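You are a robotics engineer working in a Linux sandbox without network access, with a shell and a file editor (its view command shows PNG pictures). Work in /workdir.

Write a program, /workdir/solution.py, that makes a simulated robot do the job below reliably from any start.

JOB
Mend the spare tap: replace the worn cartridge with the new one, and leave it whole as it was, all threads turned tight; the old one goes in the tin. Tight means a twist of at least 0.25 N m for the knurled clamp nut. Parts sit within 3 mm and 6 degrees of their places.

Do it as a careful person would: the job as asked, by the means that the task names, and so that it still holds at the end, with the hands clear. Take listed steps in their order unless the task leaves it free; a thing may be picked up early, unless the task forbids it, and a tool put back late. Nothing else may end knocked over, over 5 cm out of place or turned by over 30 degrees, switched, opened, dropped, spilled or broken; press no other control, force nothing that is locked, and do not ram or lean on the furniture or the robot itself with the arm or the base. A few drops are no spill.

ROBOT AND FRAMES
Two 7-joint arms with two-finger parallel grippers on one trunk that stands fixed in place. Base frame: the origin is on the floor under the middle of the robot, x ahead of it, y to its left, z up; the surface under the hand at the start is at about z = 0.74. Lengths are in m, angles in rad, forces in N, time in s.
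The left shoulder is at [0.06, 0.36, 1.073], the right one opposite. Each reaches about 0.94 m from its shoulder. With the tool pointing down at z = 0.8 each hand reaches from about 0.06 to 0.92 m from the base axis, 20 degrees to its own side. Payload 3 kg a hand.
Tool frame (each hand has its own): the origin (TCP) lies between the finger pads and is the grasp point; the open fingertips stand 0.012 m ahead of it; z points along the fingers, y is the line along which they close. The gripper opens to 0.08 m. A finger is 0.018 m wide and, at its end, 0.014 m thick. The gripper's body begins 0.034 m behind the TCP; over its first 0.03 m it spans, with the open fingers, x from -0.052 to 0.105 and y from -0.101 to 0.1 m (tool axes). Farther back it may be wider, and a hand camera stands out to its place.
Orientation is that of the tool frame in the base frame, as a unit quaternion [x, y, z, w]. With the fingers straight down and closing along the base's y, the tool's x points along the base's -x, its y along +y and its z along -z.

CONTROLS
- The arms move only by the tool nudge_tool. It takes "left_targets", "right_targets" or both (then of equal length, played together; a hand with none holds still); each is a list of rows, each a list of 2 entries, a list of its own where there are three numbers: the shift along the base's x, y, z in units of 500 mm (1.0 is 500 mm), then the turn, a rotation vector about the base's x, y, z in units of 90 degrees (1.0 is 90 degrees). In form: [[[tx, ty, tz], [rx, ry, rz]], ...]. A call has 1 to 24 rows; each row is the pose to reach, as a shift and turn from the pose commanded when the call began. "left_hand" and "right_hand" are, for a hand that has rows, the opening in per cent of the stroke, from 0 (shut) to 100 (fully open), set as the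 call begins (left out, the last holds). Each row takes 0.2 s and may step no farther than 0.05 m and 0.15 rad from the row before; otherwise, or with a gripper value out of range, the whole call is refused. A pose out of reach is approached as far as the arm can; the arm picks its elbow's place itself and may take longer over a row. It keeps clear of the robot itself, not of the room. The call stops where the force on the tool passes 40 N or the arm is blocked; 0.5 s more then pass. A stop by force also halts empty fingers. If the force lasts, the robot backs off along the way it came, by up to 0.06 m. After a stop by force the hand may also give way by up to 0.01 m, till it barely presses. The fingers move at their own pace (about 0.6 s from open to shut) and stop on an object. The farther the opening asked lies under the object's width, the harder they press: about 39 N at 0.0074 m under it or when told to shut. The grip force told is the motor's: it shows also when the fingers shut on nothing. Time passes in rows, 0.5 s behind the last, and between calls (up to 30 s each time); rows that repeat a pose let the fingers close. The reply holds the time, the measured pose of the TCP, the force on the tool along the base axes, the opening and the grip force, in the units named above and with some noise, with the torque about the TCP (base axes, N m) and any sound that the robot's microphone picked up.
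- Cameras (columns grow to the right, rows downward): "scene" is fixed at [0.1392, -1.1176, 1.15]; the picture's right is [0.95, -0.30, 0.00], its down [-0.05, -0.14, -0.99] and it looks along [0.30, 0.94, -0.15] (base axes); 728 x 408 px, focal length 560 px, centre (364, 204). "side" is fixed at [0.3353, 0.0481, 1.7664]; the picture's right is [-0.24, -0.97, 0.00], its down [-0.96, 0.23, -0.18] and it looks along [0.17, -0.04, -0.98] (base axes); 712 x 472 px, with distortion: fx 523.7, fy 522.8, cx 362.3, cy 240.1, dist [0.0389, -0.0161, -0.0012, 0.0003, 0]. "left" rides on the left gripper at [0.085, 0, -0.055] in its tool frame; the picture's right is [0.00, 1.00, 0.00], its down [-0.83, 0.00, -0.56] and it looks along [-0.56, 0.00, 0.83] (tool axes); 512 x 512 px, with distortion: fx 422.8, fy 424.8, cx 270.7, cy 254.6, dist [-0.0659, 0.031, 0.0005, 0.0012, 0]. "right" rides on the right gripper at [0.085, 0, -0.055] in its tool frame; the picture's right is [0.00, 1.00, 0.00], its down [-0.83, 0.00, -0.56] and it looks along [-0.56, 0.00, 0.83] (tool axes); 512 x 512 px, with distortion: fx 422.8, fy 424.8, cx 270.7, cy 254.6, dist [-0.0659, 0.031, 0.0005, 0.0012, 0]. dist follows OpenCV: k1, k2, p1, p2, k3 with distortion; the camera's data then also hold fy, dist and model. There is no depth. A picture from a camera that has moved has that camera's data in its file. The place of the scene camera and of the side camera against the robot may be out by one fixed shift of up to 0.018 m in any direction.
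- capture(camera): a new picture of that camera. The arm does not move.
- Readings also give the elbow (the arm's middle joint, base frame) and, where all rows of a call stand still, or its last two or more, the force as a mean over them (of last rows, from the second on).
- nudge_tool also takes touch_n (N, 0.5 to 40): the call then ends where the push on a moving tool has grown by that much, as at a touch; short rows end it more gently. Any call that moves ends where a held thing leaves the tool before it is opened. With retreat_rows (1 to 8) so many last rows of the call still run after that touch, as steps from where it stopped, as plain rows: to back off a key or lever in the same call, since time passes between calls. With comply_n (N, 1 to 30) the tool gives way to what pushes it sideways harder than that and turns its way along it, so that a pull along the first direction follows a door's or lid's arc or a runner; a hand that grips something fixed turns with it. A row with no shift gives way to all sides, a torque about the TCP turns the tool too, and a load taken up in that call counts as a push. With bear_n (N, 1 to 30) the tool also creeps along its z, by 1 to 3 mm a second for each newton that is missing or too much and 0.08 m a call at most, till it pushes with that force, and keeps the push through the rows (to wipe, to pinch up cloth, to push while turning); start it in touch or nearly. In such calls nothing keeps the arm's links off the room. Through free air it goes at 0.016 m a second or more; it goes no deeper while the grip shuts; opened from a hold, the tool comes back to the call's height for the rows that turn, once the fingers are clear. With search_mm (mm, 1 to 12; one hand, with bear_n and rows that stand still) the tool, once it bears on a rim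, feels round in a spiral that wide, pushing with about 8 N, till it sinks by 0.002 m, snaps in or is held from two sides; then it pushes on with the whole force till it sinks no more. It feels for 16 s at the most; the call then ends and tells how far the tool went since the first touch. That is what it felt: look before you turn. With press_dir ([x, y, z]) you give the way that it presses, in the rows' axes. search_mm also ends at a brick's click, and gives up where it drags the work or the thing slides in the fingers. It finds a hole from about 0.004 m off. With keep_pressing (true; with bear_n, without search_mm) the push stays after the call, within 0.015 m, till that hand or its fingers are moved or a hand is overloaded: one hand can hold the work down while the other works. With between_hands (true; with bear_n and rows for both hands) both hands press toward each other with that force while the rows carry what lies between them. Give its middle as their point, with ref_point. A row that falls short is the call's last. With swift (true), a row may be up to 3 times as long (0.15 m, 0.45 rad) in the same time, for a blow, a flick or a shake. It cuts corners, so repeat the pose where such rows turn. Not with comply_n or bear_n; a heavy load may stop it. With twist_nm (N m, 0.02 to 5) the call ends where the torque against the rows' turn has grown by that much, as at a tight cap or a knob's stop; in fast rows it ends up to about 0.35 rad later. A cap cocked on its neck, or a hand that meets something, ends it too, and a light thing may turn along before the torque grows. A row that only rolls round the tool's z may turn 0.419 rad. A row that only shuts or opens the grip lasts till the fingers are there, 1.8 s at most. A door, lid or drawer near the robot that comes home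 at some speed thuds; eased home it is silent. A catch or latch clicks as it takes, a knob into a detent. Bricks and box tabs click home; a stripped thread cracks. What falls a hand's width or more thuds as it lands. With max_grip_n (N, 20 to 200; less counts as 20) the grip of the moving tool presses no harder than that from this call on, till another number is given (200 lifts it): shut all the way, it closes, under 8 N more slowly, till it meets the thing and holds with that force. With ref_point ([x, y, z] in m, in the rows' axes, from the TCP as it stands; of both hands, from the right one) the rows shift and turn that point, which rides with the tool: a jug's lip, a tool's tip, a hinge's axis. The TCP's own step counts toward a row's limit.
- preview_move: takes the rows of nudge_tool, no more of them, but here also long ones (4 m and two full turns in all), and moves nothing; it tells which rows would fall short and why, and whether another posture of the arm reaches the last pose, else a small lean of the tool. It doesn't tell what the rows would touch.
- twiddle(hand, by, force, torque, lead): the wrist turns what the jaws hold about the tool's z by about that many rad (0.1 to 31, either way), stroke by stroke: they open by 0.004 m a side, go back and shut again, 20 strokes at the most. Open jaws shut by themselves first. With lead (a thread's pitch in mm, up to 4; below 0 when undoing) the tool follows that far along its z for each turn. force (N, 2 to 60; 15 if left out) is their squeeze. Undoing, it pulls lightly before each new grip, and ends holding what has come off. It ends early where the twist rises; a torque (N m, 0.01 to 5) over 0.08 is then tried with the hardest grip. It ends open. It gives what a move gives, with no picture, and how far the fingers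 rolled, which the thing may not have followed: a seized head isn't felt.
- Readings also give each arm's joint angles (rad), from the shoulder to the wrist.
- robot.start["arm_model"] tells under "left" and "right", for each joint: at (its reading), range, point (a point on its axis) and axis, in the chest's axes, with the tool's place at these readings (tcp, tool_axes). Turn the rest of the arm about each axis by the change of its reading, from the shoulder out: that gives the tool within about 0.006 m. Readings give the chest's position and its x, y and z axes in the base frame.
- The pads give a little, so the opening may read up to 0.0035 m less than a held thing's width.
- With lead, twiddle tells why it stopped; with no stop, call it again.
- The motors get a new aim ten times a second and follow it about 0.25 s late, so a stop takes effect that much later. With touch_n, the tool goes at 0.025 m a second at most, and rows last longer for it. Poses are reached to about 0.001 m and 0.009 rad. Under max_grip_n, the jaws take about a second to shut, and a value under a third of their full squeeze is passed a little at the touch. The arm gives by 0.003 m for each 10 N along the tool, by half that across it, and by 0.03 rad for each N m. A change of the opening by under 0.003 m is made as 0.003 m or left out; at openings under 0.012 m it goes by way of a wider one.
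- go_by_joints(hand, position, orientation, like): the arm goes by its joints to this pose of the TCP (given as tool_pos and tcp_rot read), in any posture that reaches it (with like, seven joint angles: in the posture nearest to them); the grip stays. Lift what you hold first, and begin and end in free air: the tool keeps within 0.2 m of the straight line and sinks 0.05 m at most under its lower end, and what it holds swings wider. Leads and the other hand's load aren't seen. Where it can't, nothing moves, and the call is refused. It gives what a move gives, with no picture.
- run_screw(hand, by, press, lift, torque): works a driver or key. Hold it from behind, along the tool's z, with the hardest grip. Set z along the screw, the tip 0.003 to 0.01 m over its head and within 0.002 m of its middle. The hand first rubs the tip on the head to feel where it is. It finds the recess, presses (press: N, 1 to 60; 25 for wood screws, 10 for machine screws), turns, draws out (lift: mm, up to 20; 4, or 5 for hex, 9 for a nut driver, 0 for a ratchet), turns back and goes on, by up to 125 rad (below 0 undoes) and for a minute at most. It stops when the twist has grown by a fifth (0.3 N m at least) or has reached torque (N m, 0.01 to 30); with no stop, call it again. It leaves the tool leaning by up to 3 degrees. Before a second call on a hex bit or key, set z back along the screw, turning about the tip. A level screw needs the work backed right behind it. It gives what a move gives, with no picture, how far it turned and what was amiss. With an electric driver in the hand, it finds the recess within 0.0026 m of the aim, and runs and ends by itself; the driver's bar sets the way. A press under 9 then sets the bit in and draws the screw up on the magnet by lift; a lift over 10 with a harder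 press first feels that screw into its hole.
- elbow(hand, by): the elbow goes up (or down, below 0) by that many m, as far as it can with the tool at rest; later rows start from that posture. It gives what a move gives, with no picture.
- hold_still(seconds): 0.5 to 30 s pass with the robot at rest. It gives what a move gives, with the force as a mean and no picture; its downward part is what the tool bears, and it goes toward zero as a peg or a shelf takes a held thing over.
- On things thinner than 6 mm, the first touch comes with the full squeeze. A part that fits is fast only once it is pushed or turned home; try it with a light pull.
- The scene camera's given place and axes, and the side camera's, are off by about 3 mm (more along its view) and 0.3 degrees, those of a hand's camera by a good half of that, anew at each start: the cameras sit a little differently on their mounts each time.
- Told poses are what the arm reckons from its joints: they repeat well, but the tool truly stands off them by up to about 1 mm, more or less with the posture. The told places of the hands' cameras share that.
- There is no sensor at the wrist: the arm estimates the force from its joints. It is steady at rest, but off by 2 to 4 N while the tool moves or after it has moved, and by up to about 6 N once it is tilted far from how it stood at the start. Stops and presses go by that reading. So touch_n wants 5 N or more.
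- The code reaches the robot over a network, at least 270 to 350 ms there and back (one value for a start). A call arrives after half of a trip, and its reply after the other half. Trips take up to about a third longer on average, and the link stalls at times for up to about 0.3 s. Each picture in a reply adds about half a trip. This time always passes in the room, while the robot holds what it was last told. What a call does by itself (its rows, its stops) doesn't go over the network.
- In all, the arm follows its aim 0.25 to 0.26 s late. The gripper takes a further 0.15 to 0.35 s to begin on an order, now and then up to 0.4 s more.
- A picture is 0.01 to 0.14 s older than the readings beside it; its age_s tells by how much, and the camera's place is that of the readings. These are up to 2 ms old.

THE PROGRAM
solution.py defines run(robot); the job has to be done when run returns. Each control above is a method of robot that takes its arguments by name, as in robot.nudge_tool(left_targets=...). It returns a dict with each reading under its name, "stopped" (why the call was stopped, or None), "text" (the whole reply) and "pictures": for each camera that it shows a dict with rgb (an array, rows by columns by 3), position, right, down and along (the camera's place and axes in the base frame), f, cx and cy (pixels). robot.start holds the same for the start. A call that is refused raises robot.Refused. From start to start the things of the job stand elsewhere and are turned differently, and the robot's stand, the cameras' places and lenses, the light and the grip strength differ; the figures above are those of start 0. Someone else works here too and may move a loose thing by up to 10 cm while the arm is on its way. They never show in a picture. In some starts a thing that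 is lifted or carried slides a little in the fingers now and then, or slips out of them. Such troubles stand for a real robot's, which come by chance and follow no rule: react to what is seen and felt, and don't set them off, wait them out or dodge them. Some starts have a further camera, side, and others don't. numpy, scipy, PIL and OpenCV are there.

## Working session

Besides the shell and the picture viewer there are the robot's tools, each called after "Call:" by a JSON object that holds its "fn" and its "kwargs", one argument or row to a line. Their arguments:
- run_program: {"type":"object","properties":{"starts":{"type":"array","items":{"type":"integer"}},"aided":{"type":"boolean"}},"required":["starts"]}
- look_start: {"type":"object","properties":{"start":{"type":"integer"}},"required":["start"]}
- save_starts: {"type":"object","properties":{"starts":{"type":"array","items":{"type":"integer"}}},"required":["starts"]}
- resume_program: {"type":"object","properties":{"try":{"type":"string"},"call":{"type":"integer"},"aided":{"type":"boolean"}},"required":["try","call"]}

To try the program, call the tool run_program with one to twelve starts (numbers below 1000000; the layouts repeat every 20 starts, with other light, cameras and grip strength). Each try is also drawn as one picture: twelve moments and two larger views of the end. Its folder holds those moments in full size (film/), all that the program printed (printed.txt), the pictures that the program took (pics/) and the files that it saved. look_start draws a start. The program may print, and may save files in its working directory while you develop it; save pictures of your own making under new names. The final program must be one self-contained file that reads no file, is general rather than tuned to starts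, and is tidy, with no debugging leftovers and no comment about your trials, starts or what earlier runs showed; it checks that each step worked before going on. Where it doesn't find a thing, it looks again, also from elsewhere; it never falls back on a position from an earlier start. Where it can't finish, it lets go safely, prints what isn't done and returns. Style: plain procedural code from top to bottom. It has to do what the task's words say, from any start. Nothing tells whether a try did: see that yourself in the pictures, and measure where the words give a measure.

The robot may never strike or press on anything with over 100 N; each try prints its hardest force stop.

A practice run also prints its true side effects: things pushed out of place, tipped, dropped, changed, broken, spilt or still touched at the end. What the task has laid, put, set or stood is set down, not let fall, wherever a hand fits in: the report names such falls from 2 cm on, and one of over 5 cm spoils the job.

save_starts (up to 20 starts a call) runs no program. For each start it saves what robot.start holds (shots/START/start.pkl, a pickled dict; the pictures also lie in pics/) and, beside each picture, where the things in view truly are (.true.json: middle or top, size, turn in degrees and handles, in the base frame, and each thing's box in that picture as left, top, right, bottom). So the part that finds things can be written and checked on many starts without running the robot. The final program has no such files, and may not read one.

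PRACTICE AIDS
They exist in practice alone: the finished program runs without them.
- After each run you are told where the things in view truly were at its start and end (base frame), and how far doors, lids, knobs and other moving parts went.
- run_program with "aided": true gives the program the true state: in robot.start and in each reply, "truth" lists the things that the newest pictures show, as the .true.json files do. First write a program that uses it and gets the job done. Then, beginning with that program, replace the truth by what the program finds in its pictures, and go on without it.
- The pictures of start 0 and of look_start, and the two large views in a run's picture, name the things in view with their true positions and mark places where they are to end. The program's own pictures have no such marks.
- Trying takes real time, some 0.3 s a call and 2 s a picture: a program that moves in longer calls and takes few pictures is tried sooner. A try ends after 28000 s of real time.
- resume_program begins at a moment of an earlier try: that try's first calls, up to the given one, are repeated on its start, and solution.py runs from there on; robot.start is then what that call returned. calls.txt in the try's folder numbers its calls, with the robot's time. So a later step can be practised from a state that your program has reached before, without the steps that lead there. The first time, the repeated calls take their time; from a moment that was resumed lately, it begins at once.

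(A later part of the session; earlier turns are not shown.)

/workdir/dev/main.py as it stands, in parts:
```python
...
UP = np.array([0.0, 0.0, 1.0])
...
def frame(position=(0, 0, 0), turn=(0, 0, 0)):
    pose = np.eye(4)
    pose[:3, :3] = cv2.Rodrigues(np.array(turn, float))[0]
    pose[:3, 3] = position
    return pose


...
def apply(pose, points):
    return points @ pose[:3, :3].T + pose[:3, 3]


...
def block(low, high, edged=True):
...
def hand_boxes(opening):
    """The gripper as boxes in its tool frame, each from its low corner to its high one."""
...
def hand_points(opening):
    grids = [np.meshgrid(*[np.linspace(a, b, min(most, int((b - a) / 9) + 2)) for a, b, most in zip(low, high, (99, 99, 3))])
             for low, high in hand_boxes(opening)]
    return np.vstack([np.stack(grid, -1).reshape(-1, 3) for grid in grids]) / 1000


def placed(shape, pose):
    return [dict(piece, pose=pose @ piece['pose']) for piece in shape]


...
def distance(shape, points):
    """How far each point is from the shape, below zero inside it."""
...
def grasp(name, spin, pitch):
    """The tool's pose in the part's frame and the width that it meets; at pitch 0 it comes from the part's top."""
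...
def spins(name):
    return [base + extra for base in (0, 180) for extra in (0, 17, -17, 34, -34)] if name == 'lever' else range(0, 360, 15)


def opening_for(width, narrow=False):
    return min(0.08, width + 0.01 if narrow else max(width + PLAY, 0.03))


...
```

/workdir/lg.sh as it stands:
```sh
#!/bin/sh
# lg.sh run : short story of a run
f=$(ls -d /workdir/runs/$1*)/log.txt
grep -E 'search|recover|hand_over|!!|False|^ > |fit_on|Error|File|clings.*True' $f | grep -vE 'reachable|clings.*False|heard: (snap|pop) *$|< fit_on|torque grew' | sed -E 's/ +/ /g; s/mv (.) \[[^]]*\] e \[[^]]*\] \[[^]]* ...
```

Call:
{"fn": "run_program", "kwargs": {
  "starts": [1,2,3,4],
  "aided": true
}}

```text
start 1: the program ran to its end; ended at 1559 s after 792 calls; force stops 0; side effects: none; picture: runs/028_start1/film.png
truly, at the start (base frame, m): new cartridge middle [0.664, 0.03, 0.776], turned 111.0 degrees; dome cover middle [0.583, -0.05, 0.842], turned -90.0 degrees; spare tap lever middle [0.55, -0.05, 0.876], turned -90.0 degrees; scrap tray top [0.514, 0.106, 0.744], turned -175.0 degrees; swivel spout middle [0.531, 0.232, 0.825], turned -90.0 degrees; filter housing middle [0.673, 0.24, 0.798], turned -90.0 degrees; centring ring middle [0.433, 0.244, 0.746], turned -90.0 degrees; spout holder middle [0.548, 0.232, 0.751], turned -90.0 degrees; tin middle [0.514, 0.106, 0.753], turned -175.0 degrees; filter housing middle [0.673, 0.33, 0.798], turned -90.0 degrees; centring ring middle [0.433, 0.322, 0.746], turned -90.0 degrees; brown pizza box lid flap middle [0.735, -0.381, 0.741], turned to 0.0 degrees (shut 90.0, open 0.0); brown pizza box left lid wing middle [0.628, -0.49, 0.741], turned to 0.0 degrees (shut 90.0, open 0.0); centring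 ring middle [0.433, 0.4, 0.746], turned -90.0 degrees; filter housing middle [0.673, 0.42, 0.798], turned -90.0 degrees
truly, at the end (base frame, m): new cartridge middle [0.583, -0.05, 0.841], turned 13.0 degrees; dome cover middle [0.583, -0.05, 0.842], turned 174.0 degrees; spare tap lever middle [0.55, -0.049, 0.876], turned -91.0 degrees; worn cartridge middle [0.511, 0.105, 0.761], turned 5.0 degrees; scrap tray top [0.514, 0.106, 0.744], turned -175.0 degrees; centring ring middle [0.433, 0.4, 0.746], turned -90.0 degrees; centring ring middle [0.433, 0.322, 0.746], turned -90.0 degrees; swivel spout middle [0.531, 0.232, 0.825], turned -90.0 degrees; housing seal middle [0.433, 0.501, 0.743], turned -90.0 degrees; centring ring middle [0.433, 0.244, 0.746], turned -90.0 degrees; filter base middle [0.553, 0.46, 0.763], turned -90.0 degrees; housing seal middle [0.433, 0.588, 0.743], turned -90.0 degrees; filter housing middle [0.673, 0.42, 0.798], turned -90.0 degrees; spout holder middle [0.548, 0.232, 0.751], turned -90.0 degrees; filter housing middle [0.673, 0.33, 0.798], turned -90.0 degrees; housing seal middle [0.433, 0.675, 0.743], turned -90.0 degrees
truly, parts that move: brown pizza box lid flap turns from 90 (shut) to 0 (open) degrees: 0 at the start, 0 to 0 on the way, 0 at the end; brown pizza box left lid wing turns from 90 (shut) to 0 (open) degrees: 0 at the start, 0 to 0 on the way, 0 at the end; brown pizza box lid turns from 90 (shut) to 0 (open) degrees: 0 at the start, 0 to 0 on the way, 0 at the end; brown pizza box right lid wing turns from 90 (shut) to 0 (open) degrees: 0 at the start, 0 to 0 on the way, 0 at the end; brown pizza box left back ear turns from 90 (shut) to 0 (open) degrees: 0 at the start, 0 to 0 on the way, 0 at the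 end
spoil worn drop
spoiled worn [ 0.5766 -0.1125  0.7584] tilt 91.3 yaw 156.2 TRUE [0.61, -0.124, 0.758] foot 0.735 tilt 90 yaw 160.0
spoil new drop
spoiled new [ 0.5325 -0.1741  0.7581] tilt 90.9 yaw -71.9 TRUE [0.518, -0.141, 0.758] foot 0.736 tilt 90 yaw 114.0
spoil nut flip
spoiled nut [ 0.4731 -0.0206  0.7654] tilt 179.9 yaw 65.3 TRUE [0.472, -0.021, 0.753] foot 0.740 tilt 180 yaw 180.0
spoil dome flip
spoiled dome [ 0.4653 -0.0297  0.7771] tilt 179.9 yaw 80.5 TRUE [0.464, -0.03, 0.758] foot 0.740 tilt 180 yaw -74.0
spoil lever drop
spoiled lever [ 0.5694 -0.1203  0.74  ] tilt 0.0 yaw -152.5 TRUE [0.599, -0.105, 0.753] foot 0.740 tilt 0 yaw 207.0
The tap is mended, and the worn cartridge is in the tin.

start 2: the program ran to its end; ended at 1091 s after 521 calls; force stops 1, the hardest at 40 N; side effects: none; picture: runs/028_start2/film.png
truly, at the start (base frame, m): new cartridge middle [0.535, 0.18, 0.776], turned 178.0 degrees; dome cover middle [0.483, 0.05, 0.842], turned -90.0 degrees; spare tap lever middle [0.45, 0.05, 0.876], turned -90.0 degrees; scrap tray top [0.548, -0.085, 0.744], turned -90.0 degrees; swivel spout middle [0.431, 0.332, 0.825], turned -90.0 degrees; filter housing middle [0.573, 0.34, 0.798], turned -90.0 degrees; filter housing middle [0.573, 0.43, 0.798], turned -90.0 degrees; spout holder middle [0.448, 0.332, 0.751], turned -90.0 degrees; tin middle [0.548, -0.085, 0.753], turned -90.0 degrees; brown pizza box lid flap middle [0.635, -0.281, 0.741], turned to 0.0 degrees (shut 90.0, open 0.0); centring ring middle [0.333, 0.344, 0.746], turned -90.0 degrees; brown pizza box left lid wing middle [0.528, -0.39, 0.741], turned to 0.0 degrees (shut 90.0, open 0.0); filter housing middle [0.573, 0.52, 0.798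], turned -90.0 degrees; centring ring middle [0.333, 0.422, 0.746], turned -90.0 degrees; brown pizza box lid middle [0.635, -0.393, 0.741], turned to 0.0 degrees (shut 90.0, open 0.0); centring ring middle [0.333, 0.5, 0.746], turned -90.0 degrees
truly, at the end (base frame, m): new cartridge middle [0.535, -0.106, 0.767], turned -38.0 degrees; knurled clamp nut middle [0.394, -0.091, 0.753], turned -117.0 degrees; dome cover middle [0.426, 0.202, 0.759], turned -89.0 degrees; spare tap lever middle [0.337, 0.14, 0.753], turned -150.0 degrees; worn cartridge middle [0.585, -0.074, 0.761], turned 76.0 degrees; scrap tray top [0.57, -0.086, 0.744], turned -95.0 degrees; swivel spout middle [0.431, 0.332, 0.825], turned -90.0 degrees; centring ring middle [0.333, 0.422, 0.746], turned -90.0 degrees; centring ring middle [0.333, 0.344, 0.746], turned -90.0 degrees; filter housing middle [0.573, 0.43, 0.798], turned -90.0 degrees; centring ring middle [0.333, 0.5, 0.746], turned -90.0 degrees; filter housing middle [0.573, 0.34, 0.798], turned -90.0 degrees; spout holder middle [0.448, 0.332, 0.751], turned -90.0 degrees; filter housing middle [0.573, 0.52, 0.798], turned -90.0 degrees; filter base middle [0.453, 0.56, 0.763], turned -90.0 degrees; brown pizza box left lid wing middle [0.528, -0.39, 0.741], turned to 0.0 degrees (shut 90.0, open 0.0)
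truly, parts that move: brown pizza box lid flap turns from 90 (shut) to 0 (open) degrees: 0 at the start, 0 to 0 on the way, 0 at the end; brown pizza box left lid wing turns from 90 (shut) to 0 (open) degrees: 0 at the start, 0 to 0 on the way, 0 at the end; brown pizza box lid turns from 90 (shut) to 0 (open) degrees: 0 at the start, 0 to 0 on the way, 0 at the end; brown pizza box right lid wing turns from 90 (shut) to 0 (open) degrees: 0 at the start, 0 to 0 on the way, 0 at the end; brown pizza box left back ear turns from 90 (shut) to 0 (open) degrees: 0 at the start, 0 to 0 on the way, 0 at the end; brown pizza box left side turns from 90 (shut) to 0 (open) degrees: 0 at the start, 0 to 0 on the way, 0 at the end; brown pizza box back wall turns from 90 (shut) to 0 (open) degrees: -0 at the start, -0 to -0 on the way, -0 at the end
spoil worn drop
spoiled worn [ 0.4932 -0.0562  0.758 ] tilt 90.8 yaw -59.0 TRUE [0.478, -0.023, 0.757] foot 0.734 tilt 90 yaw 116.0
spoil new drop
spoiled new [0.4849 0.1553 0.7584] tilt 91.3 yaw -3.5 TRUE [0.449, 0.159, 0.757] foot 0.737 tilt 90 yaw -6.0
Stopped: the other hand cannot take the new cartridge. Not done: fit the new cartridge, fit the clamp nut, fit the dome cover, fit the lever, see that the worn cartridge is in the tin.

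start 3: the program ran to its end; ended at 1050 s after 546 calls; force stops 1, the hardest at 47 N; side effects: none; picture: runs/028_start3/film.png
truly, at the start (base frame, m): new cartridge middle [0.541, 0.123, 0.776], turned 71.0 degrees; dome cover middle [0.483, 0.0, 0.842], turned -90.0 degrees; spare tap lever middle [0.45, 0.0, 0.876], turned -90.0 degrees; scrap tray top [0.548, -0.135, 0.744], turned -90.0 degrees; filter housing middle [0.573, 0.29, 0.798], turned -90.0 degrees; filter housing middle [0.573, 0.38, 0.798], turned -90.0 degrees; swivel spout middle [0.431, 0.282, 0.825], turned -90.0 degrees; tin middle [0.548, -0.135, 0.753], turned -90.0 degrees; brown pizza box lid flap middle [0.635, -0.331, 0.741], turned to 0.0 degrees (shut 90.0, open 0.0); leaflet middle [0.792, -0.005, 0.873], turned -98.0 degrees; brown pizza box left lid wing middle [0.528, -0.44, 0.741], turned to 0.0 degrees (shut 90.0, open 0.0); leaflet middle [0.767, 0.51, 0.873], turned -90.0 degrees; brown pizza box lid middle [0.635, -0.443, 0.741], turned to 0.0 degrees (shut 90.0, open 0.0); brown pizza box right lid wing middle [0.742, -0.44, 0.741], turned to 0.0 degrees (shut 90.0, open 0.0)
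truly, at the end (base frame, m): new cartridge middle [0.483, 0.0, 0.841], turned 126.0 degrees; dome cover middle [0.483, 0.0, 0.842], turned -17.0 degrees; spare tap lever middle [0.382, -0.116, 0.753], turned 59.0 degrees; worn cartridge middle [0.545, -0.137, 0.78], turned 48.0 degrees; scrap tray top [0.548, -0.135, 0.744], turned -90.0 degrees; swivel spout middle [0.431, 0.282, 0.825], turned -90.0 degrees; centring ring middle [0.333, 0.45, 0.746], turned -90.0 degrees; centring ring middle [0.333, 0.294, 0.746], turned -90.0 degrees; filter base middle [0.453, 0.51, 0.763], turned -90.0 degrees; filter housing middle [0.566, 0.289, 0.798], turned -89.0 degrees; brown pizza box left lid wing middle [0.528, -0.44, 0.741], turned to 0.0 degrees (shut 90.0, open 0.0); brown pizza box left back ear middle [0.519, -0.56, 0.741], turned to 0.0 degrees (shut 90.0, open 0.0); brown pizza box lid middle [0.635, -0.443, 0.741], turned to 0.0 degrees (shut 90.0, open 0.0); brown pizza box lid flap middle [0.635, -0.331, 0.741], turned to 0.0 degrees (shut 90.0, open 0.0)
truly, parts that move: brown pizza box lid flap turns from 90 (shut) to 0 (open) degrees: 0 at the start, 0 to 0 on the way, 0 at the end; brown pizza box left lid wing turns from 90 (shut) to 0 (open) degrees: 0 at the start, 0 to 0 on the way, 0 at the end; brown pizza box lid turns from 90 (shut) to 0 (open) degrees: 0 at the start, 0 to 0 on the way, 0 at the end; brown pizza box right lid wing turns from 90 (shut) to 0 (open) degrees: 0 at the start, 0 to 0 on the way, 0 at the end; brown pizza box left back ear turns from 90 (shut) to 0 (open) degrees: 0 at the start, 0 to 0 on the way, 0 at the end
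spoil worn drop
spoiled worn [0.5141 0.1074 0.7396] tilt 0.0 yaw 0.0 TRUE [0.515, 0.107, 0.776] foot 0.740 tilt 0 yaw 125.0
spoil new drop
spoiled new [0.6716 0.2633 0.7582] tilt 91.1 yaw 149.8 TRUE [0.703, 0.245, 0.758] foot 0.733 tilt 90 yaw -31.0
spoil nut drop
spoiled nut [0.5405 0.0956 0.74  ] tilt 0.0 yaw 0.0 TRUE [0.541, 0.095, 0.753] foot 0.740 tilt 0 yaw 52.0
spoil dome flip
spoiled dome [0.4416 0.1395 0.7767] tilt 180.0 yaw -60.5 TRUE [0.442, 0.139, 0.759] foot 0.740 tilt 180 yaw 120.0
spoil lever flip
Stopped: the other hand cannot take the lever. Not done: fit the lever, see that the worn cartridge is in the tin.

start 4: the program ran to its end; ended at 495 s after 265 calls; force stops 0; side effects: none; picture: runs/028_start4/film.png
truly, at the start (base frame, m): new cartridge middle [0.489, -0.05, 0.776], turned -16.0 degrees; dome cover middle [0.533, 0.05, 0.842], turned -90.0 degrees; spare tap lever middle [0.5, 0.05, 0.876], turned -90.0 degrees; scrap tray top [0.598, -0.085, 0.744], turned -90.0 degrees; swivel spout middle [0.48, 0.332, 0.825], turned -90.0 degrees; filter housing middle [0.623, 0.34, 0.798], turned -90.0 degrees; filter housing middle [0.623, 0.43, 0.798], turned -90.0 degrees; spout holder middle [0.498, 0.332, 0.751], turned -90.0 degrees; centring ring middle [0.383, 0.344, 0.746], turned -90.0 degrees; brown pizza box left lid wing middle [0.578, -0.39, 0.741], turned to 0.0 degrees (shut 90.0, open 0.0); tin middle [0.598, -0.085, 0.753], turned -90.0 degrees; brown pizza box lid flap middle [0.685, -0.281, 0.741], turned to 0.0 degrees (shut 90.0, open 0.0); filter housing middle [0.623, 0.52, 0.798], turned -90.0 degrees; centring ring middle [0.383, 0.422, 0.746], turned -90.0 degrees; brown pizza box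 lid middle [0.685, -0.393, 0.741], turned to 0.0 degrees (shut 90.0, open 0.0)
truly, at the end (base frame, m): new cartridge middle [0.435, -0.089, 0.776], turned 114.0 degrees; knurled clamp nut middle [0.595, 0.19, 0.753], turned -85.0 degrees; dome cover middle [0.405, 0.07, 0.759], turned -176.0 degrees; spare tap lever middle [0.46, 0.213, 0.753], turned -135.0 degrees; worn cartridge middle [0.598, -0.09, 0.761], turned 90.0 degrees; scrap tray top [0.598, -0.085, 0.744], turned -90.0 degrees; swivel spout middle [0.48, 0.332, 0.825], turned -90.0 degrees; centring ring middle [0.383, 0.422, 0.746], turned -90.0 degrees; centring ring middle [0.383, 0.344, 0.746], turned -90.0 degrees; centring ring middle [0.383, 0.5, 0.746], turned -90.0 degrees; spout holder middle [0.498, 0.332, 0.751], turned -90.0 degrees; filter housing middle [0.623, 0.43, 0.798], turned -90.0 degrees; filter housing middle [0.623, 0.34, 0.798], turned -90.0 degrees; filter base middle [0.503, 0.56, 0.763], turned -90.0 degrees; housing seal middle [0.383, 0.601, 0.743], turned -90.0 degrees; filter housing middle [0.623, 0.52, 0.798], turned -90.0 degrees
truly, parts that move: brown pizza box left lid wing turns from 90 (shut) to 0 (open) degrees: 0 at the start, 0 to 0 on the way, 0 at the end; brown pizza box lid flap turns from 90 (shut) to 0 (open) degrees: 0 at the start, 0 to 0 on the way, 0 at the end; brown pizza box lid turns from 90 (shut) to 0 (open) degrees: 0 at the start, 0 to 0 on the way, 0 at the end; brown pizza box left back ear turns from 90 (shut) to 0 (open) degrees: 0 at the start, 0 to 0 on the way, 0 at the end; brown pizza box right lid wing turns from 90 (shut) to 0 (open) degrees: 0 at the start, 0 to 0 on the way, 0 at the end
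spoil worn drop
spoiled worn [0.4017 0.1584 0.7581] tilt 90.9 yaw 157.6 TRUE [0.437, 0.153, 0.758] foot 0.734 tilt 90 yaw 172.0
spoil new drop
spoiled new [0.4494 0.0266 0.7582] tilt 91.1 yaw 89.0 TRUE [0.448, -0.008, 0.758] foot 0.738 tilt 90 yaw 88.0
Stopped: the other hand cannot take the new cartridge. Not done: fit the new cartridge, fit the clamp nut, fit the dome cover, fit the lever, see that the worn cartridge is in the tin.
```

```bash
cd /workdir && for r in 2 3 4; do echo == $r; grep -B4 "GiveUp in hand_over" runs/028_start$r/log.txt | grep -v reachable | sed -E 's/ +/ /g' | cut -c1-230; awk '/> hand_over/{s=""} {s=s"\n"$0} /GiveUp in hand_over/{print s}' runs/028_start$r/log.txt | grep -E "reachable|look_in|mv" | sed -E 's/ +/ /g' | cut -c1-230 | uniq -c | head -12; done
```

```text
== 2
 mv r [ 0.3448 0.0089 0.9322 0.0922 -0.5361 3.3119] e [-0.4 -0.5 0.4] [-0.2 0.1 0.4] F [-1.0, 1.0, 0.1] Tz -0.45 w 0.0337 j7 -1.393
 mv r [ 0.4198 -0.0513 1.0473 -0.56 -0.002 1.5829] e [-0.5 -0.3 -0.3] [-0.1 -0.2 0.6] F [0.1, 1.5, 0.0] Tz -0.25 w 0.0337 j7 -0.604
 = look_in_hand right -> [v108, [ 0.4194 -0.0758 1.0426] tilt 93.1 yaw -89.9] seen True merit [0.02, 0.04, 0.04, 0.07] grip [18.1 0.4 16.6] pitch -61.0 TRUE [0.419, -0.04, 1.042] foot 1.021 tilt 91 yaw 267.0 
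 !! GiveUp in hand_over: the other hand cannot take the new cartridge
      1  = reachable right -> True 
      1  mv r [ 0.3448 0.0089 0.9322 0.0922 -0.5361 3.3119] e [-0.4 -0.5 0.4] [-0.2 0.1 0.4] F [-1.0, 1.0, 0.1] Tz -0.45 w 0.0337 j7 -1.393
      1  mv r [ 0.4198 -0.0513 1.0473 -0.56 -0.002 1.5829] e [-0.5 -0.3 -0.3] [-0.1 -0.2 0.6] F [0.1, 1.5, 0.0] Tz -0.25 w 0.0337 j7 -0.604
      1  = look_in_hand right -> [v108, [ 0.4194 -0.0758 1.0426] tilt 93.1 yaw -89.9] seen True merit [0.02, 0.04, 0.04, 0.07] grip [18.1 0.4 16.6] pitch -61.0 TRUE [0.419, -0.04, 1.042] foot 1.021 tilt 91 yaw 267.0 
== 3
 > hand_over right t=1004
 mv r [ 0.3414 0.0985 0.9864 0.0002 -0.0009 1.5846] e [ 0.9 0.6 -0.8] [ 0.2 0.1 -0.1] F [-1.2, -0.9, -2.0] Tz -0.16 w 0.0358 j7 -0.108
 mv r [ 0.4198 -0.0434 1.0403 1.5757 0.001 0.787 ] e [ 1.2 0.5 -0.5] [-0.1 -0.2 -0.3] F [1.1, 0.1, 1.0] Tz 0.15 w 0.0358 j7 -0.307
 !! GiveUp in hand_over: the other hand cannot take the lever
      1  = reachable right -> True 
      1  mv r [ 0.3414 0.0985 0.9864 0.0002 -0.0009 1.5846] e [ 0.9 0.6 -0.8] [ 0.2 0.1 -0.1] F [-1.2, -0.9, -2.0] Tz -0.16 w 0.0358 j7 -0.108
      1  mv r [ 0.4198 -0.0434 1.0403 1.5757 0.001 0.787 ] e [ 1.2 0.5 -0.5] [-0.1 -0.2 -0.3] F [1.1, 0.1, 1.0] Tz 0.15 w 0.0358 j7 -0.307
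== 4
 mv l [ 0.4477 -0.0192 0.9259 0.5419 -0.0201 -1.6079] e [ 0.6 1. -1. ] [-0.1 0.3 -0.1] F [1.4, 2.2, -0.4] Tz 0.3 w 0.0339 j7 -0.264
 mv l [ 0.4197 0.0516 1.0458 0.4969 0.0031 -1.5729] e [ 0.4 0.3 -0.2] [-0.1 0.2 -0.1] F [0.2, 1.5, -0.8] Tz 0.25 w 0.0339 j7 -0.564
 = look_in_hand left -> [v65, [0.4204 0.0743 1.0273] tilt 88.1 yaw -96.9] seen True merit [0.14, 0.13, 0.1, 0.11] grip [11. 0.4 26.7] pitch -59.7 TRUE [0.42, 0.041, 1.042] foot 1.020 tilt 87 yaw 90.0 
 !! GiveUp in hand_over: the other hand cannot take the new cartridge
      1  = reachable left -> True 
      1  mv l [ 0.4477 -0.0192 0.9259 0.5419 -0.0201 -1.6079] e [ 0.6 1. -1. ] [-0.1 0.3 -0.1] F [1.4, 2.2, -0.4] Tz 0.3 w 0.0339 j7 -0.264
      1  mv l [ 0.4197 0.0516 1.0458 0.4969 0.0031 -1.5729] e [ 0.4 0.3 -0.2] [-0.1 0.2 -0.1] F [0.2, 1.5, -0.8] Tz 0.25 w 0.0339 j7 -0.564
      1  = look_in_hand left -> [v65, [0.4204 0.0743 1.0273] tilt 88.1 yaw -96.9] seen True merit [0.14, 0.13, 0.1, 0.11] grip [11. 0.4 26.7] pitch -59.7 TRUE [0.42, 0.041, 1.042] foot 1.020 tilt 87 yaw 90.0 
```

```bash
cd /workdir && for r in 1 2 3 4; do echo == $r; ./lg.sh 028_start$r 150 200 | grep -E "!!|False|search" | grep -vE "< search" | head -22;  grep plan_grasp runs/028_start$r/log.txt | grep -c True; done
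```

```text
== 1
 = plan_grasp lever -> [right, [ 0.5832 -0.0503 0.8801 -0.0009 -0.0002 -0.007 ], 0.0520, 0.0360, False] 
 < reach_for -> [right, False] 
 = plan_grasp dome -> [right, [ 0.5833 -0.0504 0.8465 -0. -0. 0.9889], 0.0730, 0.0570, False] 
 < reach_for -> [right, False] 
 = plan_grasp nut -> [right, [ 0.5833 -0.0504 0.847 -0. -0. 0.9889], 0.0650, 0.0490, False] 
 < reach_for -> [right, False] 
 = plan_grasp worn -> [right, [ 0.5833 -0.0504 0.871 -0. -0. 0.9889], 0.0300, 0.0095, False] cpu 1.0
 < reach_for -> [right, False] cpu 1.2
 > search worn t=285
 = look_in_hand right -> [v48, [ 0.575 -0.1136 0.7986] tilt 91.2 yaw 157.3] seen False merit [0.47, 0.47, 0.17, 0.13] grip [-11.9 37. 5.1] pitch -174.
 = look_in_hand right -> [v49, [ 0.6807 -0.1449 0.7785] tilt 91.1 yaw 84.6] seen False merit [0.19, 0.14, 0.15, 0.08] grip [-11.9 37. 5.1] pitch -174.
 = look_in_hand right -> [v50, [ 0.6806 -0.1445 0.7585] tilt 91.1 yaw 79.2] seen False merit [0.47, 0.2, 0.17, 0.16] grip [-11.9 37. 5.1] pitch -174.1
 = plan_grasp worn -> [right, [ 0.6853 -0.1683 0.7626 0.0199 0.0019 1.6653], 0.0510, 0.0350, False] 
 < reach_for -> [right, False] 
 = plan_grasp new -> [left, [ 0.6652 0.0302 0.8056 -0. 0. 0.0581], 0.0300, 0.0095, False] 
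 < reach_for -> [left, False] 
 > search new t=455
 = look_in_hand right -> [v70, [ 0.5316 -0.1739 0.7974] tilt 90.8 yaw -73.2] seen False merit [0.54, 0.54, 0.23, 0.17] grip [ 0. -36.3 6. ] pitch -132
 = look_in_hand right -> [v71, [0.6648 0.0502 0.7782] tilt 90.9 yaw -33.4] seen False merit [0.56, 0.56, 0.18, 0.15] grip [ 0. -36.3 6. ] pitch -132.6
 = look_in_hand right -> [v72, [0.6655 0.0504 0.7574] tilt 90.9 yaw -33.4] seen False merit [0.53, 0.54, 0.14, 0.14] grip [ 0. -36.3 6. ] pitch -132.6
 = plan_grasp new -> [right, [ 0.6522 0.0699 0.7623 -0.2271 -0.1592 2.1823], 0.0510, 0.0350, False] 
 < reach_for -> [right, False] 
4
== 2
 = plan_grasp lever -> [left, [0.4835 0.05 0.8802 0.0006 0.0011 0.0038], 0.0520, 0.0360, False] 
 < reach_for -> [left, False] 
 = plan_grasp dome -> [left, [ 0.4835 0.05 0.8465 0. -0. -0.9461], 0.0730, 0.0570, False] 
 < reach_for -> [left, False] 
 = plan_grasp nut -> [left, [ 0.4835 0.05 0.847 0. -0. -0.9461], 0.0650, 0.0490, False] 
 < reach_for -> [left, False] 
 = plan_grasp worn -> [left, [ 0.4835 0.05 0.871 0. -0. -0.9461], 0.0300, 0.0095, False] cpu 1.0
 < reach_for -> [left, False] cpu 1.2
 mv l F [1.7, -2.5, -2.3] Tz -0.32 w 0.0799 j7 -2.522 !! heard: thud
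 > search worn t=266
 = plan_grasp worn -> [right, [ 0.484 -0.0375 0.7626 0.222 0.1088 2.0265], 0.0510, 0.0350, False] 
 < reach_for -> [right, False] 
 = track tin -> False v49 merit 0.22 [ 0.5472 -0.0852 0.74 ] tilt 0.0 yaw -179.6 TRUE [0.561, -0.087, 0.753] foot 0.740 tilt 0 yaw -5.0 
 = track tin -> False v60 merit 0.21 [ 0.5482 -0.0871 0.7394] tilt 0.2 yaw 175.2 TRUE [0.561, -0.087, 0.753] foot 0.740 tilt 0 yaw -5.0 
 = track worn -> False v73 merit 0.08 [ 0.5367 -0.0864 0.812 ] tilt 180.0 yaw -4.4 TRUE [0.58, -0.083, 0.762] foot 0.737 tilt 90 yaw 177.0 
 > search worn t=492
 = plan_grasp new -> [left, [ 0.535 0.1796 0.8054 -0.0006 -0.0001 -1.0773], 0.0300, 0.0095, False] 
 < reach_for -> [left, False] cpu 1.1
 mv l F [0.7, -2.9, -1.8] Tz 0.06 w 0.0092 j7 -1.888 !! left hand out of reach, approached as far as the arm can: row 5 (row 5: joint 5 at its end (1 
 > search new t=566
 = track new -> False v91 merit 0.23 [0.4849 0.1553 0.7584] tilt 91.3 yaw -3.5 TRUE [0.449, 0.159, 0.757] foot 0.737 tilt 90 yaw -6.0 
 > search new t=604
2
== 3
 = plan_grasp lever -> [right, [ 0.4829 0.0002 0.8801 -0.0003 0.0017 -0.0043], 0.0520, 0.0360, False] 
 < reach_for -> [right, False] 
 = plan_grasp dome -> [right, [ 0.483 0.0003 0.8465 -0. -0. 1.0446], 0.0730, 0.0570, False] 
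 < reach_for -> [right, False] 
 = plan_grasp nut -> [right, [ 0.483 0.0003 0.847 -0. -0. 1.0446], 0.0650, 0.0490, False] 
 < reach_for -> [right, False] 
 mv r F [0.2, -1.5, 0.0] Tz -0.18 w 0.0384 j7 -2.705 !! stopped in row 9 (right hand): the held thing left the tool; the commanded pose is now the mea
 !! Dropped in pick_up: nut
 > search nut t=217
 = plan_grasp nut -> [right, [ 0.483 0.0002 0.8506 -0. -0. 1.1864], 0.0650, 0.0490, False] 
 < reach_for -> [right, False] 
 = plan_grasp worn -> [right, [ 0.483 0.0003 0.871 -0. -0. 1.0446], 0.0300, 0.0095, False] cpu 1.0
 < reach_for -> [right, False] cpu 1.3
 mv r F [0.0, -0.9, 0.9] Tz 0.14 w 0.0094 j7 2.073 !! right hand out of reach, approached as far as the arm can: row 3 (row 3: joint 5, 7 at its end (
 mv r F [1.1, -3.6, 1.4] Tz 0.63 w 0.0799 j7 2.073 !! heard: thud
 > search worn t=317
 = plan_grasp worn -> [right, [ 0.5141 0.1074 0.8056 -0. 0. 0.5671], 0.0300, 0.0095, False] 
 < reach_for -> [right, False] 
 = plan_grasp new -> [left, [ 0.5406 0.124 0.8056 -0. 0. -1.1616], 0.0300, 0.0095, False] 
 = plan_grasp new -> [left, [ 0.5455 0.1289 0.8055 -0.0011 -0.0005 -1.1677], 0.0300, 0.0095, False] 
 < reach_for -> [left, False] cpu 2.2
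 mv l F [0.8, 1.0, -2.2] Tz 0.1 w 0.0094 j7 -2.29 !! left hand out of reach, approached as far as the arm can: row 1 (row 1: the arm is stretched; sho
0
== 4
 = plan_grasp lever -> [left, [ 0.533 0.0499 0.8802 -0. -0.0013 0.0048], 0.0520, 0.0360, False] 
 < reach_for -> [left, False] 
 = plan_grasp dome -> [left, [ 0.5331 0.0498 0.8465 -0. -0. -1.1069], 0.0730, 0.0570, False] 
 < reach_for -> [left, False] 
 = plan_grasp nut -> [left, [ 0.5331 0.0498 0.847 -0. -0. -1.1069], 0.0650, 0.0490, False] 
 < reach_for -> [left, False] 
 = plan_grasp worn -> [left, [ 0.5331 0.0498 0.871 -0. -0. -1.1069], 0.0300, 0.0095, False] cpu 1.0
 < reach_for -> [left, False] cpu 1.3
 > search worn t=273
 = plan_grasp worn -> [left, [ 0.4236 0.1551 0.7627 0.0024 0.0162 -3.2906], 0.0510, 0.0350, False] 
 < reach_for -> [left, False] 
 = plan_grasp new -> [right, [ 0.489 -0.0505 0.8056 0. -0. 1.1402], 0.0300, 0.0095, False] 
 < reach_for -> [right, False] cpu 1.0
 > search new t=382
 = plan_grasp new -> [left, [ 0.4484 0.0021 0.7621 0.5425 -0.0218 -1.6109], 0.0510, 0.0350, False] 
 < reach_for -> [left, False] 
 !! GiveUp in hand_over: the other hand cannot take the new cartridge
 !! GiveUp in fetch: the other hand cannot take the new cartridge
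 !! GiveUp in fit_on: the other hand cannot take the new cartridge
 = look_in_hand left -> [v66, [ 0.4566 -0.0819 0.7904] tilt 12.7 yaw 15.1] seen False merit [0.07, 0.07, 0.06, 0.07] grip [11. 0.4 26.7] pitch -59.7 T
 = look_in_hand left -> [v67, [ 0.4564 -0.0819 0.75 ] tilt 12.8 yaw 15.0] seen False merit [0.07, 0.1, 0.07, 0.06] grip [11. 0.4 26.7] pitch -59.7 TRU
 = track new -> False v68 merit 0.14 [ 0.4564 -0.0819 0.75 ] tilt 12.8 yaw 15.0 TRUE [0.435, -0.089, 0.776] foot 0.740 tilt 0 yaw 204.0 
0
```

```bash
cd /workdir && sed -i "s/grep -vE 'reachable|/grep -vE 'reachable|, False\\\\]|/" lg.sh && cat lg.sh && awk '/> lay_aside worn/,/< lay_aside/' runs/028_start2/log.txt | grep -vE "reachable|^ +mv" | sed -E 's/ +/ /g' | cut -c1-210 | head -50; python3 dev/rv.py 028_start4 4 0.62 63-66; cp /tmp/o.png /tmp/o1.png; python3 dev/rv.py 028_start2 4 0.62 49 52 53 56 58 59 60 61; python3 -c "
import cv2,numpy as np
cv2.imwrite('/tmp/o.png',np.vstack([cv2.imread('/tmp/o1.png'),cv2.imread('/tmp/o.png')]))"
```

```text
#!/bin/sh
# lg.sh run : short story of a run
f=$(ls -d /workdir/runs/$1*)/log.txt
grep -E 'search|recover|hand_over|!!|False|^ > |fit_on|Error|File|clings.*True' $f | grep -vE 'reachable|, False\]|clings.*False|heard: (snap|pop) *$|< fit_on|torque grew' | sed -E 's/ +/ /g; s/mv (.) \[[^]]*\] e \[[^]]*\] \[[^]]*\]/mv \1/' | cut -c1-${2:-190} | head -${3:-40}
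 > lay_aside worn t=294
 > pick_up worn t=294
 > reach_for worn t=294
 = plan_grasp worn -> [right, [ 0.484 -0.0375 0.7626 0.222 0.1088 2.0265], 0.0510, 0.0350, False] 
 = track worn -> True v46 merit 0.43 [ 0.4919 -0.0532 0.758 ] tilt 90.9 yaw -59.2 TRUE [0.478, -0.023, 0.757] foot 0.734 tilt 90 yaw 116.0 
 = track worn -> True v47 merit 0.49 [ 0.4923 -0.0542 0.7581] tilt 90.8 yaw -59.4 TRUE [0.478, -0.023, 0.757] foot 0.734 tilt 90 yaw 116.0 
 < reach_for -> [right, False] 
 = look_in_hand right -> [v48, [ 0.4972 -0.0651 0.798 ] tilt 91.2 yaw -62.7] seen True merit [0.5, 0.34, 0.14, 0.09] grip [23.4 0.1 -2.2] pitch -105.0 TRUE [0.482, -0.032, 0.797] foot 0.773 tilt 90 yaw 116.0 
 < pick_up -> right 
 > set_down right t=318
 = plan_set_down right -> [ 0.56 -0.0854 0.7654 -0.0017 0.2613 3.1481] 
 = look_in_hand right -> [v49, [ 0.5814 -0.0856 0.7962] tilt 95.6 yaw 4.3] seen True merit [0.43, 0.44, 0.15, 0.08] grip [21.9 0.2 -0.8] pitch -110.4 TRUE [0.548, -0.085, 0.796] foot 0.772 tilt 89 yaw 181.0 
 = track tin -> False v49 merit 0.22 [ 0.5472 -0.0852 0.74 ] tilt 0.0 yaw -179.6 TRUE [0.561, -0.087, 0.753] foot 0.740 tilt 0 yaw -5.0 
 = track lever -> True v51 merit 0.69 [0.3533 0.1105 0.7396] tilt 0.0 yaw -60.0 TRUE [0.337, 0.14, 0.753] foot 0.740 tilt 0 yaw -60.0 
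 = track dome -> True v53 merit 0.46 [0.4331 0.1797 0.7396] tilt 0.0 yaw 9.9 TRUE [0.433, 0.181, 0.759] foot 0.740 tilt 0 yaw 10.0 
 = track nut -> True v55 merit 0.71 [ 0.3934 -0.0922 0.74 ] tilt 0.1 yaw -95.1 TRUE [0.394, -0.091, 0.753] foot 0.740 tilt 0 yaw -27.0 
 = track new -> True v57 merit 0.61 [0.5346 0.1795 0.7395] tilt 0.0 yaw -0.0 TRUE [0.535, 0.18, 0.776] foot 0.740 tilt 0 yaw 268.0 
 = track tin -> True v59 merit 0.45 [ 0.5482 -0.0871 0.7394] tilt 0.2 yaw 175.2 TRUE [0.561, -0.087, 0.753] foot 0.740 tilt 0 yaw -5.0 
 = plan_set_down right -> [ 0.5353 -0.0843 0.7677 -0.2032 -0.2924 -0.6073] 
 = look_in_hand right -> [v60, [ 0.5185 -0.0726 0.7971] tilt 96.7 yaw 146.8] seen True merit [0.12, 0.27, 0.08, 0.02] grip [21.7 0.2 -0.9] pitch -116.9 TRUE [0.546, -0.091, 0.8] foot 0.773 tilt 84 yaw -31.0 
 = track tin -> False v60 merit 0.21 [ 0.5482 -0.0871 0.7394] tilt 0.2 yaw 175.2 TRUE [0.561, -0.087, 0.753] foot 0.740 tilt 0 yaw -5.0 
 = track lever -> True v62 merit 0.59 [0.3532 0.1102 0.7394] tilt 0.1 yaw -59.9 TRUE [0.337, 0.14, 0.753] foot 0.740 tilt 0 yaw -60.0 
 = track dome -> True v64 merit 0.58 [0.4333 0.18 0.7392] tilt 0.0 yaw 9.9 TRUE [0.433, 0.181, 0.759] foot 0.740 tilt 0 yaw 10.0 
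 = track nut -> True v66 merit 0.72 [ 0.3934 -0.0922 0.7398] tilt 0.1 yaw -95.1 TRUE [0.394, -0.091, 0.753] foot 0.740 tilt 0 yaw -27.0 
 = track new -> True v68 merit 0.67 [0.535 0.1795 0.7394] tilt 0.0 yaw -0.0 TRUE [0.535, 0.18, 0.776] foot 0.740 tilt 0 yaw 268.0 
 = track tin -> True v70 merit 0.48 [ 0.5489 -0.0872 0.7389] tilt 0.4 yaw 175.2 TRUE [0.561, -0.087, 0.753] foot 0.740 tilt 0 yaw -5.0 
 = plan_set_down right -> [ 0.528 -0.0856 0.7952 -0.0921 -1.0981 3.058 ] 
 = look_in_hand right -> [v71, [ 0.5347 -0.0865 0.8494] tilt 156.7 yaw -4.2] seen True merit [0.2, 0.17, 0.25, 0.33] grip [19.7 0.3 -2.7] pitch -140.2 TRUE [0.53, -0.085, 0.818] foot 0.777 tilt 167 yaw 147.0 
 = track tin -> True v71 merit 0.57 [ 0.5453 -0.087 0.7388] tilt 0.4 yaw 175.3 TRUE [0.561, -0.087, 0.753] foot 0.740 tilt 0 yaw -5.0 
 = look_in_hand right -> [v72, [ 0.5363 -0.0865 0.8101] tilt 179.5 yaw -4.4] seen True merit [0.06, 0.09, 0.22, 0.21] grip [19.3 0.1 0. ] pitch -117.4 TRUE [0.53, -0.085, 0.78] foot 0.739 tilt 167 yaw 147.0 
 > let_go right t=488
 < let_go -> None 
 = track worn -> False v73 merit 0.08 [ 0.5367 -0.0864 0.812 ] tilt 180.0 yaw -4.4 TRUE [0.58, -0.083, 0.762] foot 0.737 tilt 90 yaw 177.0 
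 > search worn t=492
 = best_poses worn -> [[0.4620, [ 0.6153 -0.0863 0.7582] tilt 91.1 yaw -0.8], [0.3596, [0.8063 0.2228 0.7418] tilt 16.6 yaw -0.2], [0.3037, [0.7723 0.1835 0.81 ] tilt 163.1 yaw 178.9], [0.2011, [ 0.5719 -0.0842
 = best_poses worn -> [[0.2085, [0.5023 0.0165 0.8403] tilt 92.0 yaw -59.2], [0.1225, [0.4657 0.0359 0.814 ] tilt 89.9 yaw 59.9], [0.1128, [0.5115 0.0485 0.8271] tilt 92.6 yaw -15.6]] 
 = best_poses worn -> [[0.5056, [ 0.6154 -0.0863 0.7612] tilt 90.4 yaw -3.2], [0.5050, [ 0.6154 -0.0863 0.7612] tilt 90.4 yaw 4.9], [0.3038, [ 0.5676 -0.0826 0.7685] tilt 100.7 yaw 179.0], [0.2519, [ 0.6017 -0.
 = best_poses worn -> [[0.5056, [ 0.6154 -0.0863 0.7612] tilt 90.4 yaw -3.2], [0.5048, [ 0.6154 -0.0863 0.7612] tilt 90.4 yaw 48.7], [0.3362, [ 0.6156 -0.086 0.7742] tilt 106.5 yaw -13.5], [0.2893, [ 0.5678 -0.
 < search -> None [ 0.6154 -0.0863 0.7612] tilt 90.4 yaw -3.2 TRUE [0.58, -0.083, 0.762] foot 0.737 tilt 90 yaw 177.0 cpu 5.1
 < set_down -> None cpu 11.7
 < lay_aside -> None cpu 12.4
```

View /tmp/o.png

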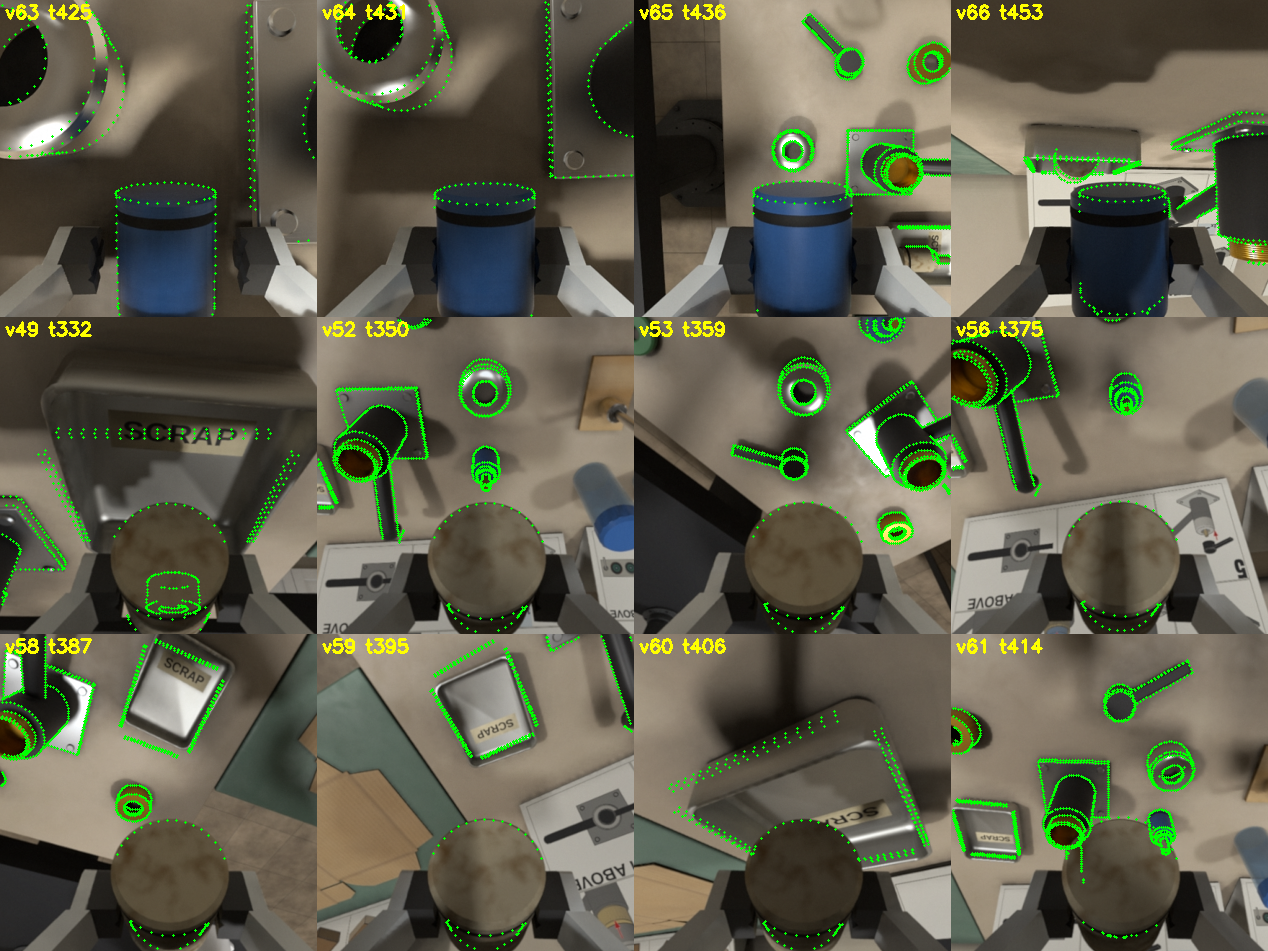

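```bash
cd /workdir && cat > /tmp/t.py <<'E'
import sys; sys.path.insert(0,'/workdir/dev')
from main import *
def best(name,gs,gp,shallow=0):
    hold,w=grasp(name,*np.radians((gs,gp))); hold=hold@frame(-UP*shallow)
    shape=placed([block(*b) for b in hand_boxes(w)],hold)
    r=[]
    for s in spins(name):
        h,width=grasp(name,np.radians(s),0)
        r.append((round(distance(shape,apply(h,hand_points(width))).min()*1000,1),round(distance(shape,apply(h,hand_points(opening_for(width)))).min()*1000,1),s))
    return max(r)
for p in (-60,-75,-90,-105,-120,-135,165,180,195,210,225): print('new',p,best('new',0,p),best('new',0,p,0.005))
for n in ('nut','dome'):
  for p in (165,180,195): print(n,p,best(n,0,p))
for s in (0,17,34,180,197,214): print('lever',s,best('lever',s,180))
E
python3 /tmp/t.py | sed 's/np.float64//g'
```

```text
new -60 ((-6.0), (-6.0), 180) ((-10.1), (-10.1), 195)
new -75 ((6.4), (6.4), 180) ((9.9), (9.9), 180)
new -90 ((20.0), (20.0), 180) ((20.0), (20.0), 180)
new -105 ((19.1), (19.1), 180) ((19.6), (19.6), 180)
new -120 ((14.6), (17.0), 270) ((16.8), (16.8), 180)
new -135 ((14.0), (21.2), 270) ((17.0), (23.0), 270)
new 165 ((16.6), (16.6), 180) ((21.6), (21.6), 180)
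new 180 ((20.0), (20.0), 345) ((25.0), (25.0), 345)
new 195 ((16.6), (16.6), 180) ((21.6), (21.6), 180)
new 210 ((14.2), (14.2), 180) ((17.6), (20.0), 270)
new 225 ((14.0), (21.2), 270) ((17.0), (23.0), 270)
nut 165 ((14.4), (17.0), 270)
nut 180 ((15.5), (21.0), 270)
nut 195 ((14.4), (17.0), 270)
dome 165 ((17.5), (18.6), 270)
dome 180 ((19.5), (24.5), 270)
dome 195 ((17.5), (18.6), 270)
lever 0 ((-2.2), (-1.9), 214)
lever 17 ((-0.3), (3.5), 146)
lever 34 ((2.9), (9.7), 146)
lever 180 ((-2.2), (-1.9), 214)
lever 197 ((-0.3), (3.5), 146)
lever 214 ((2.9), (9.7), 146)
```

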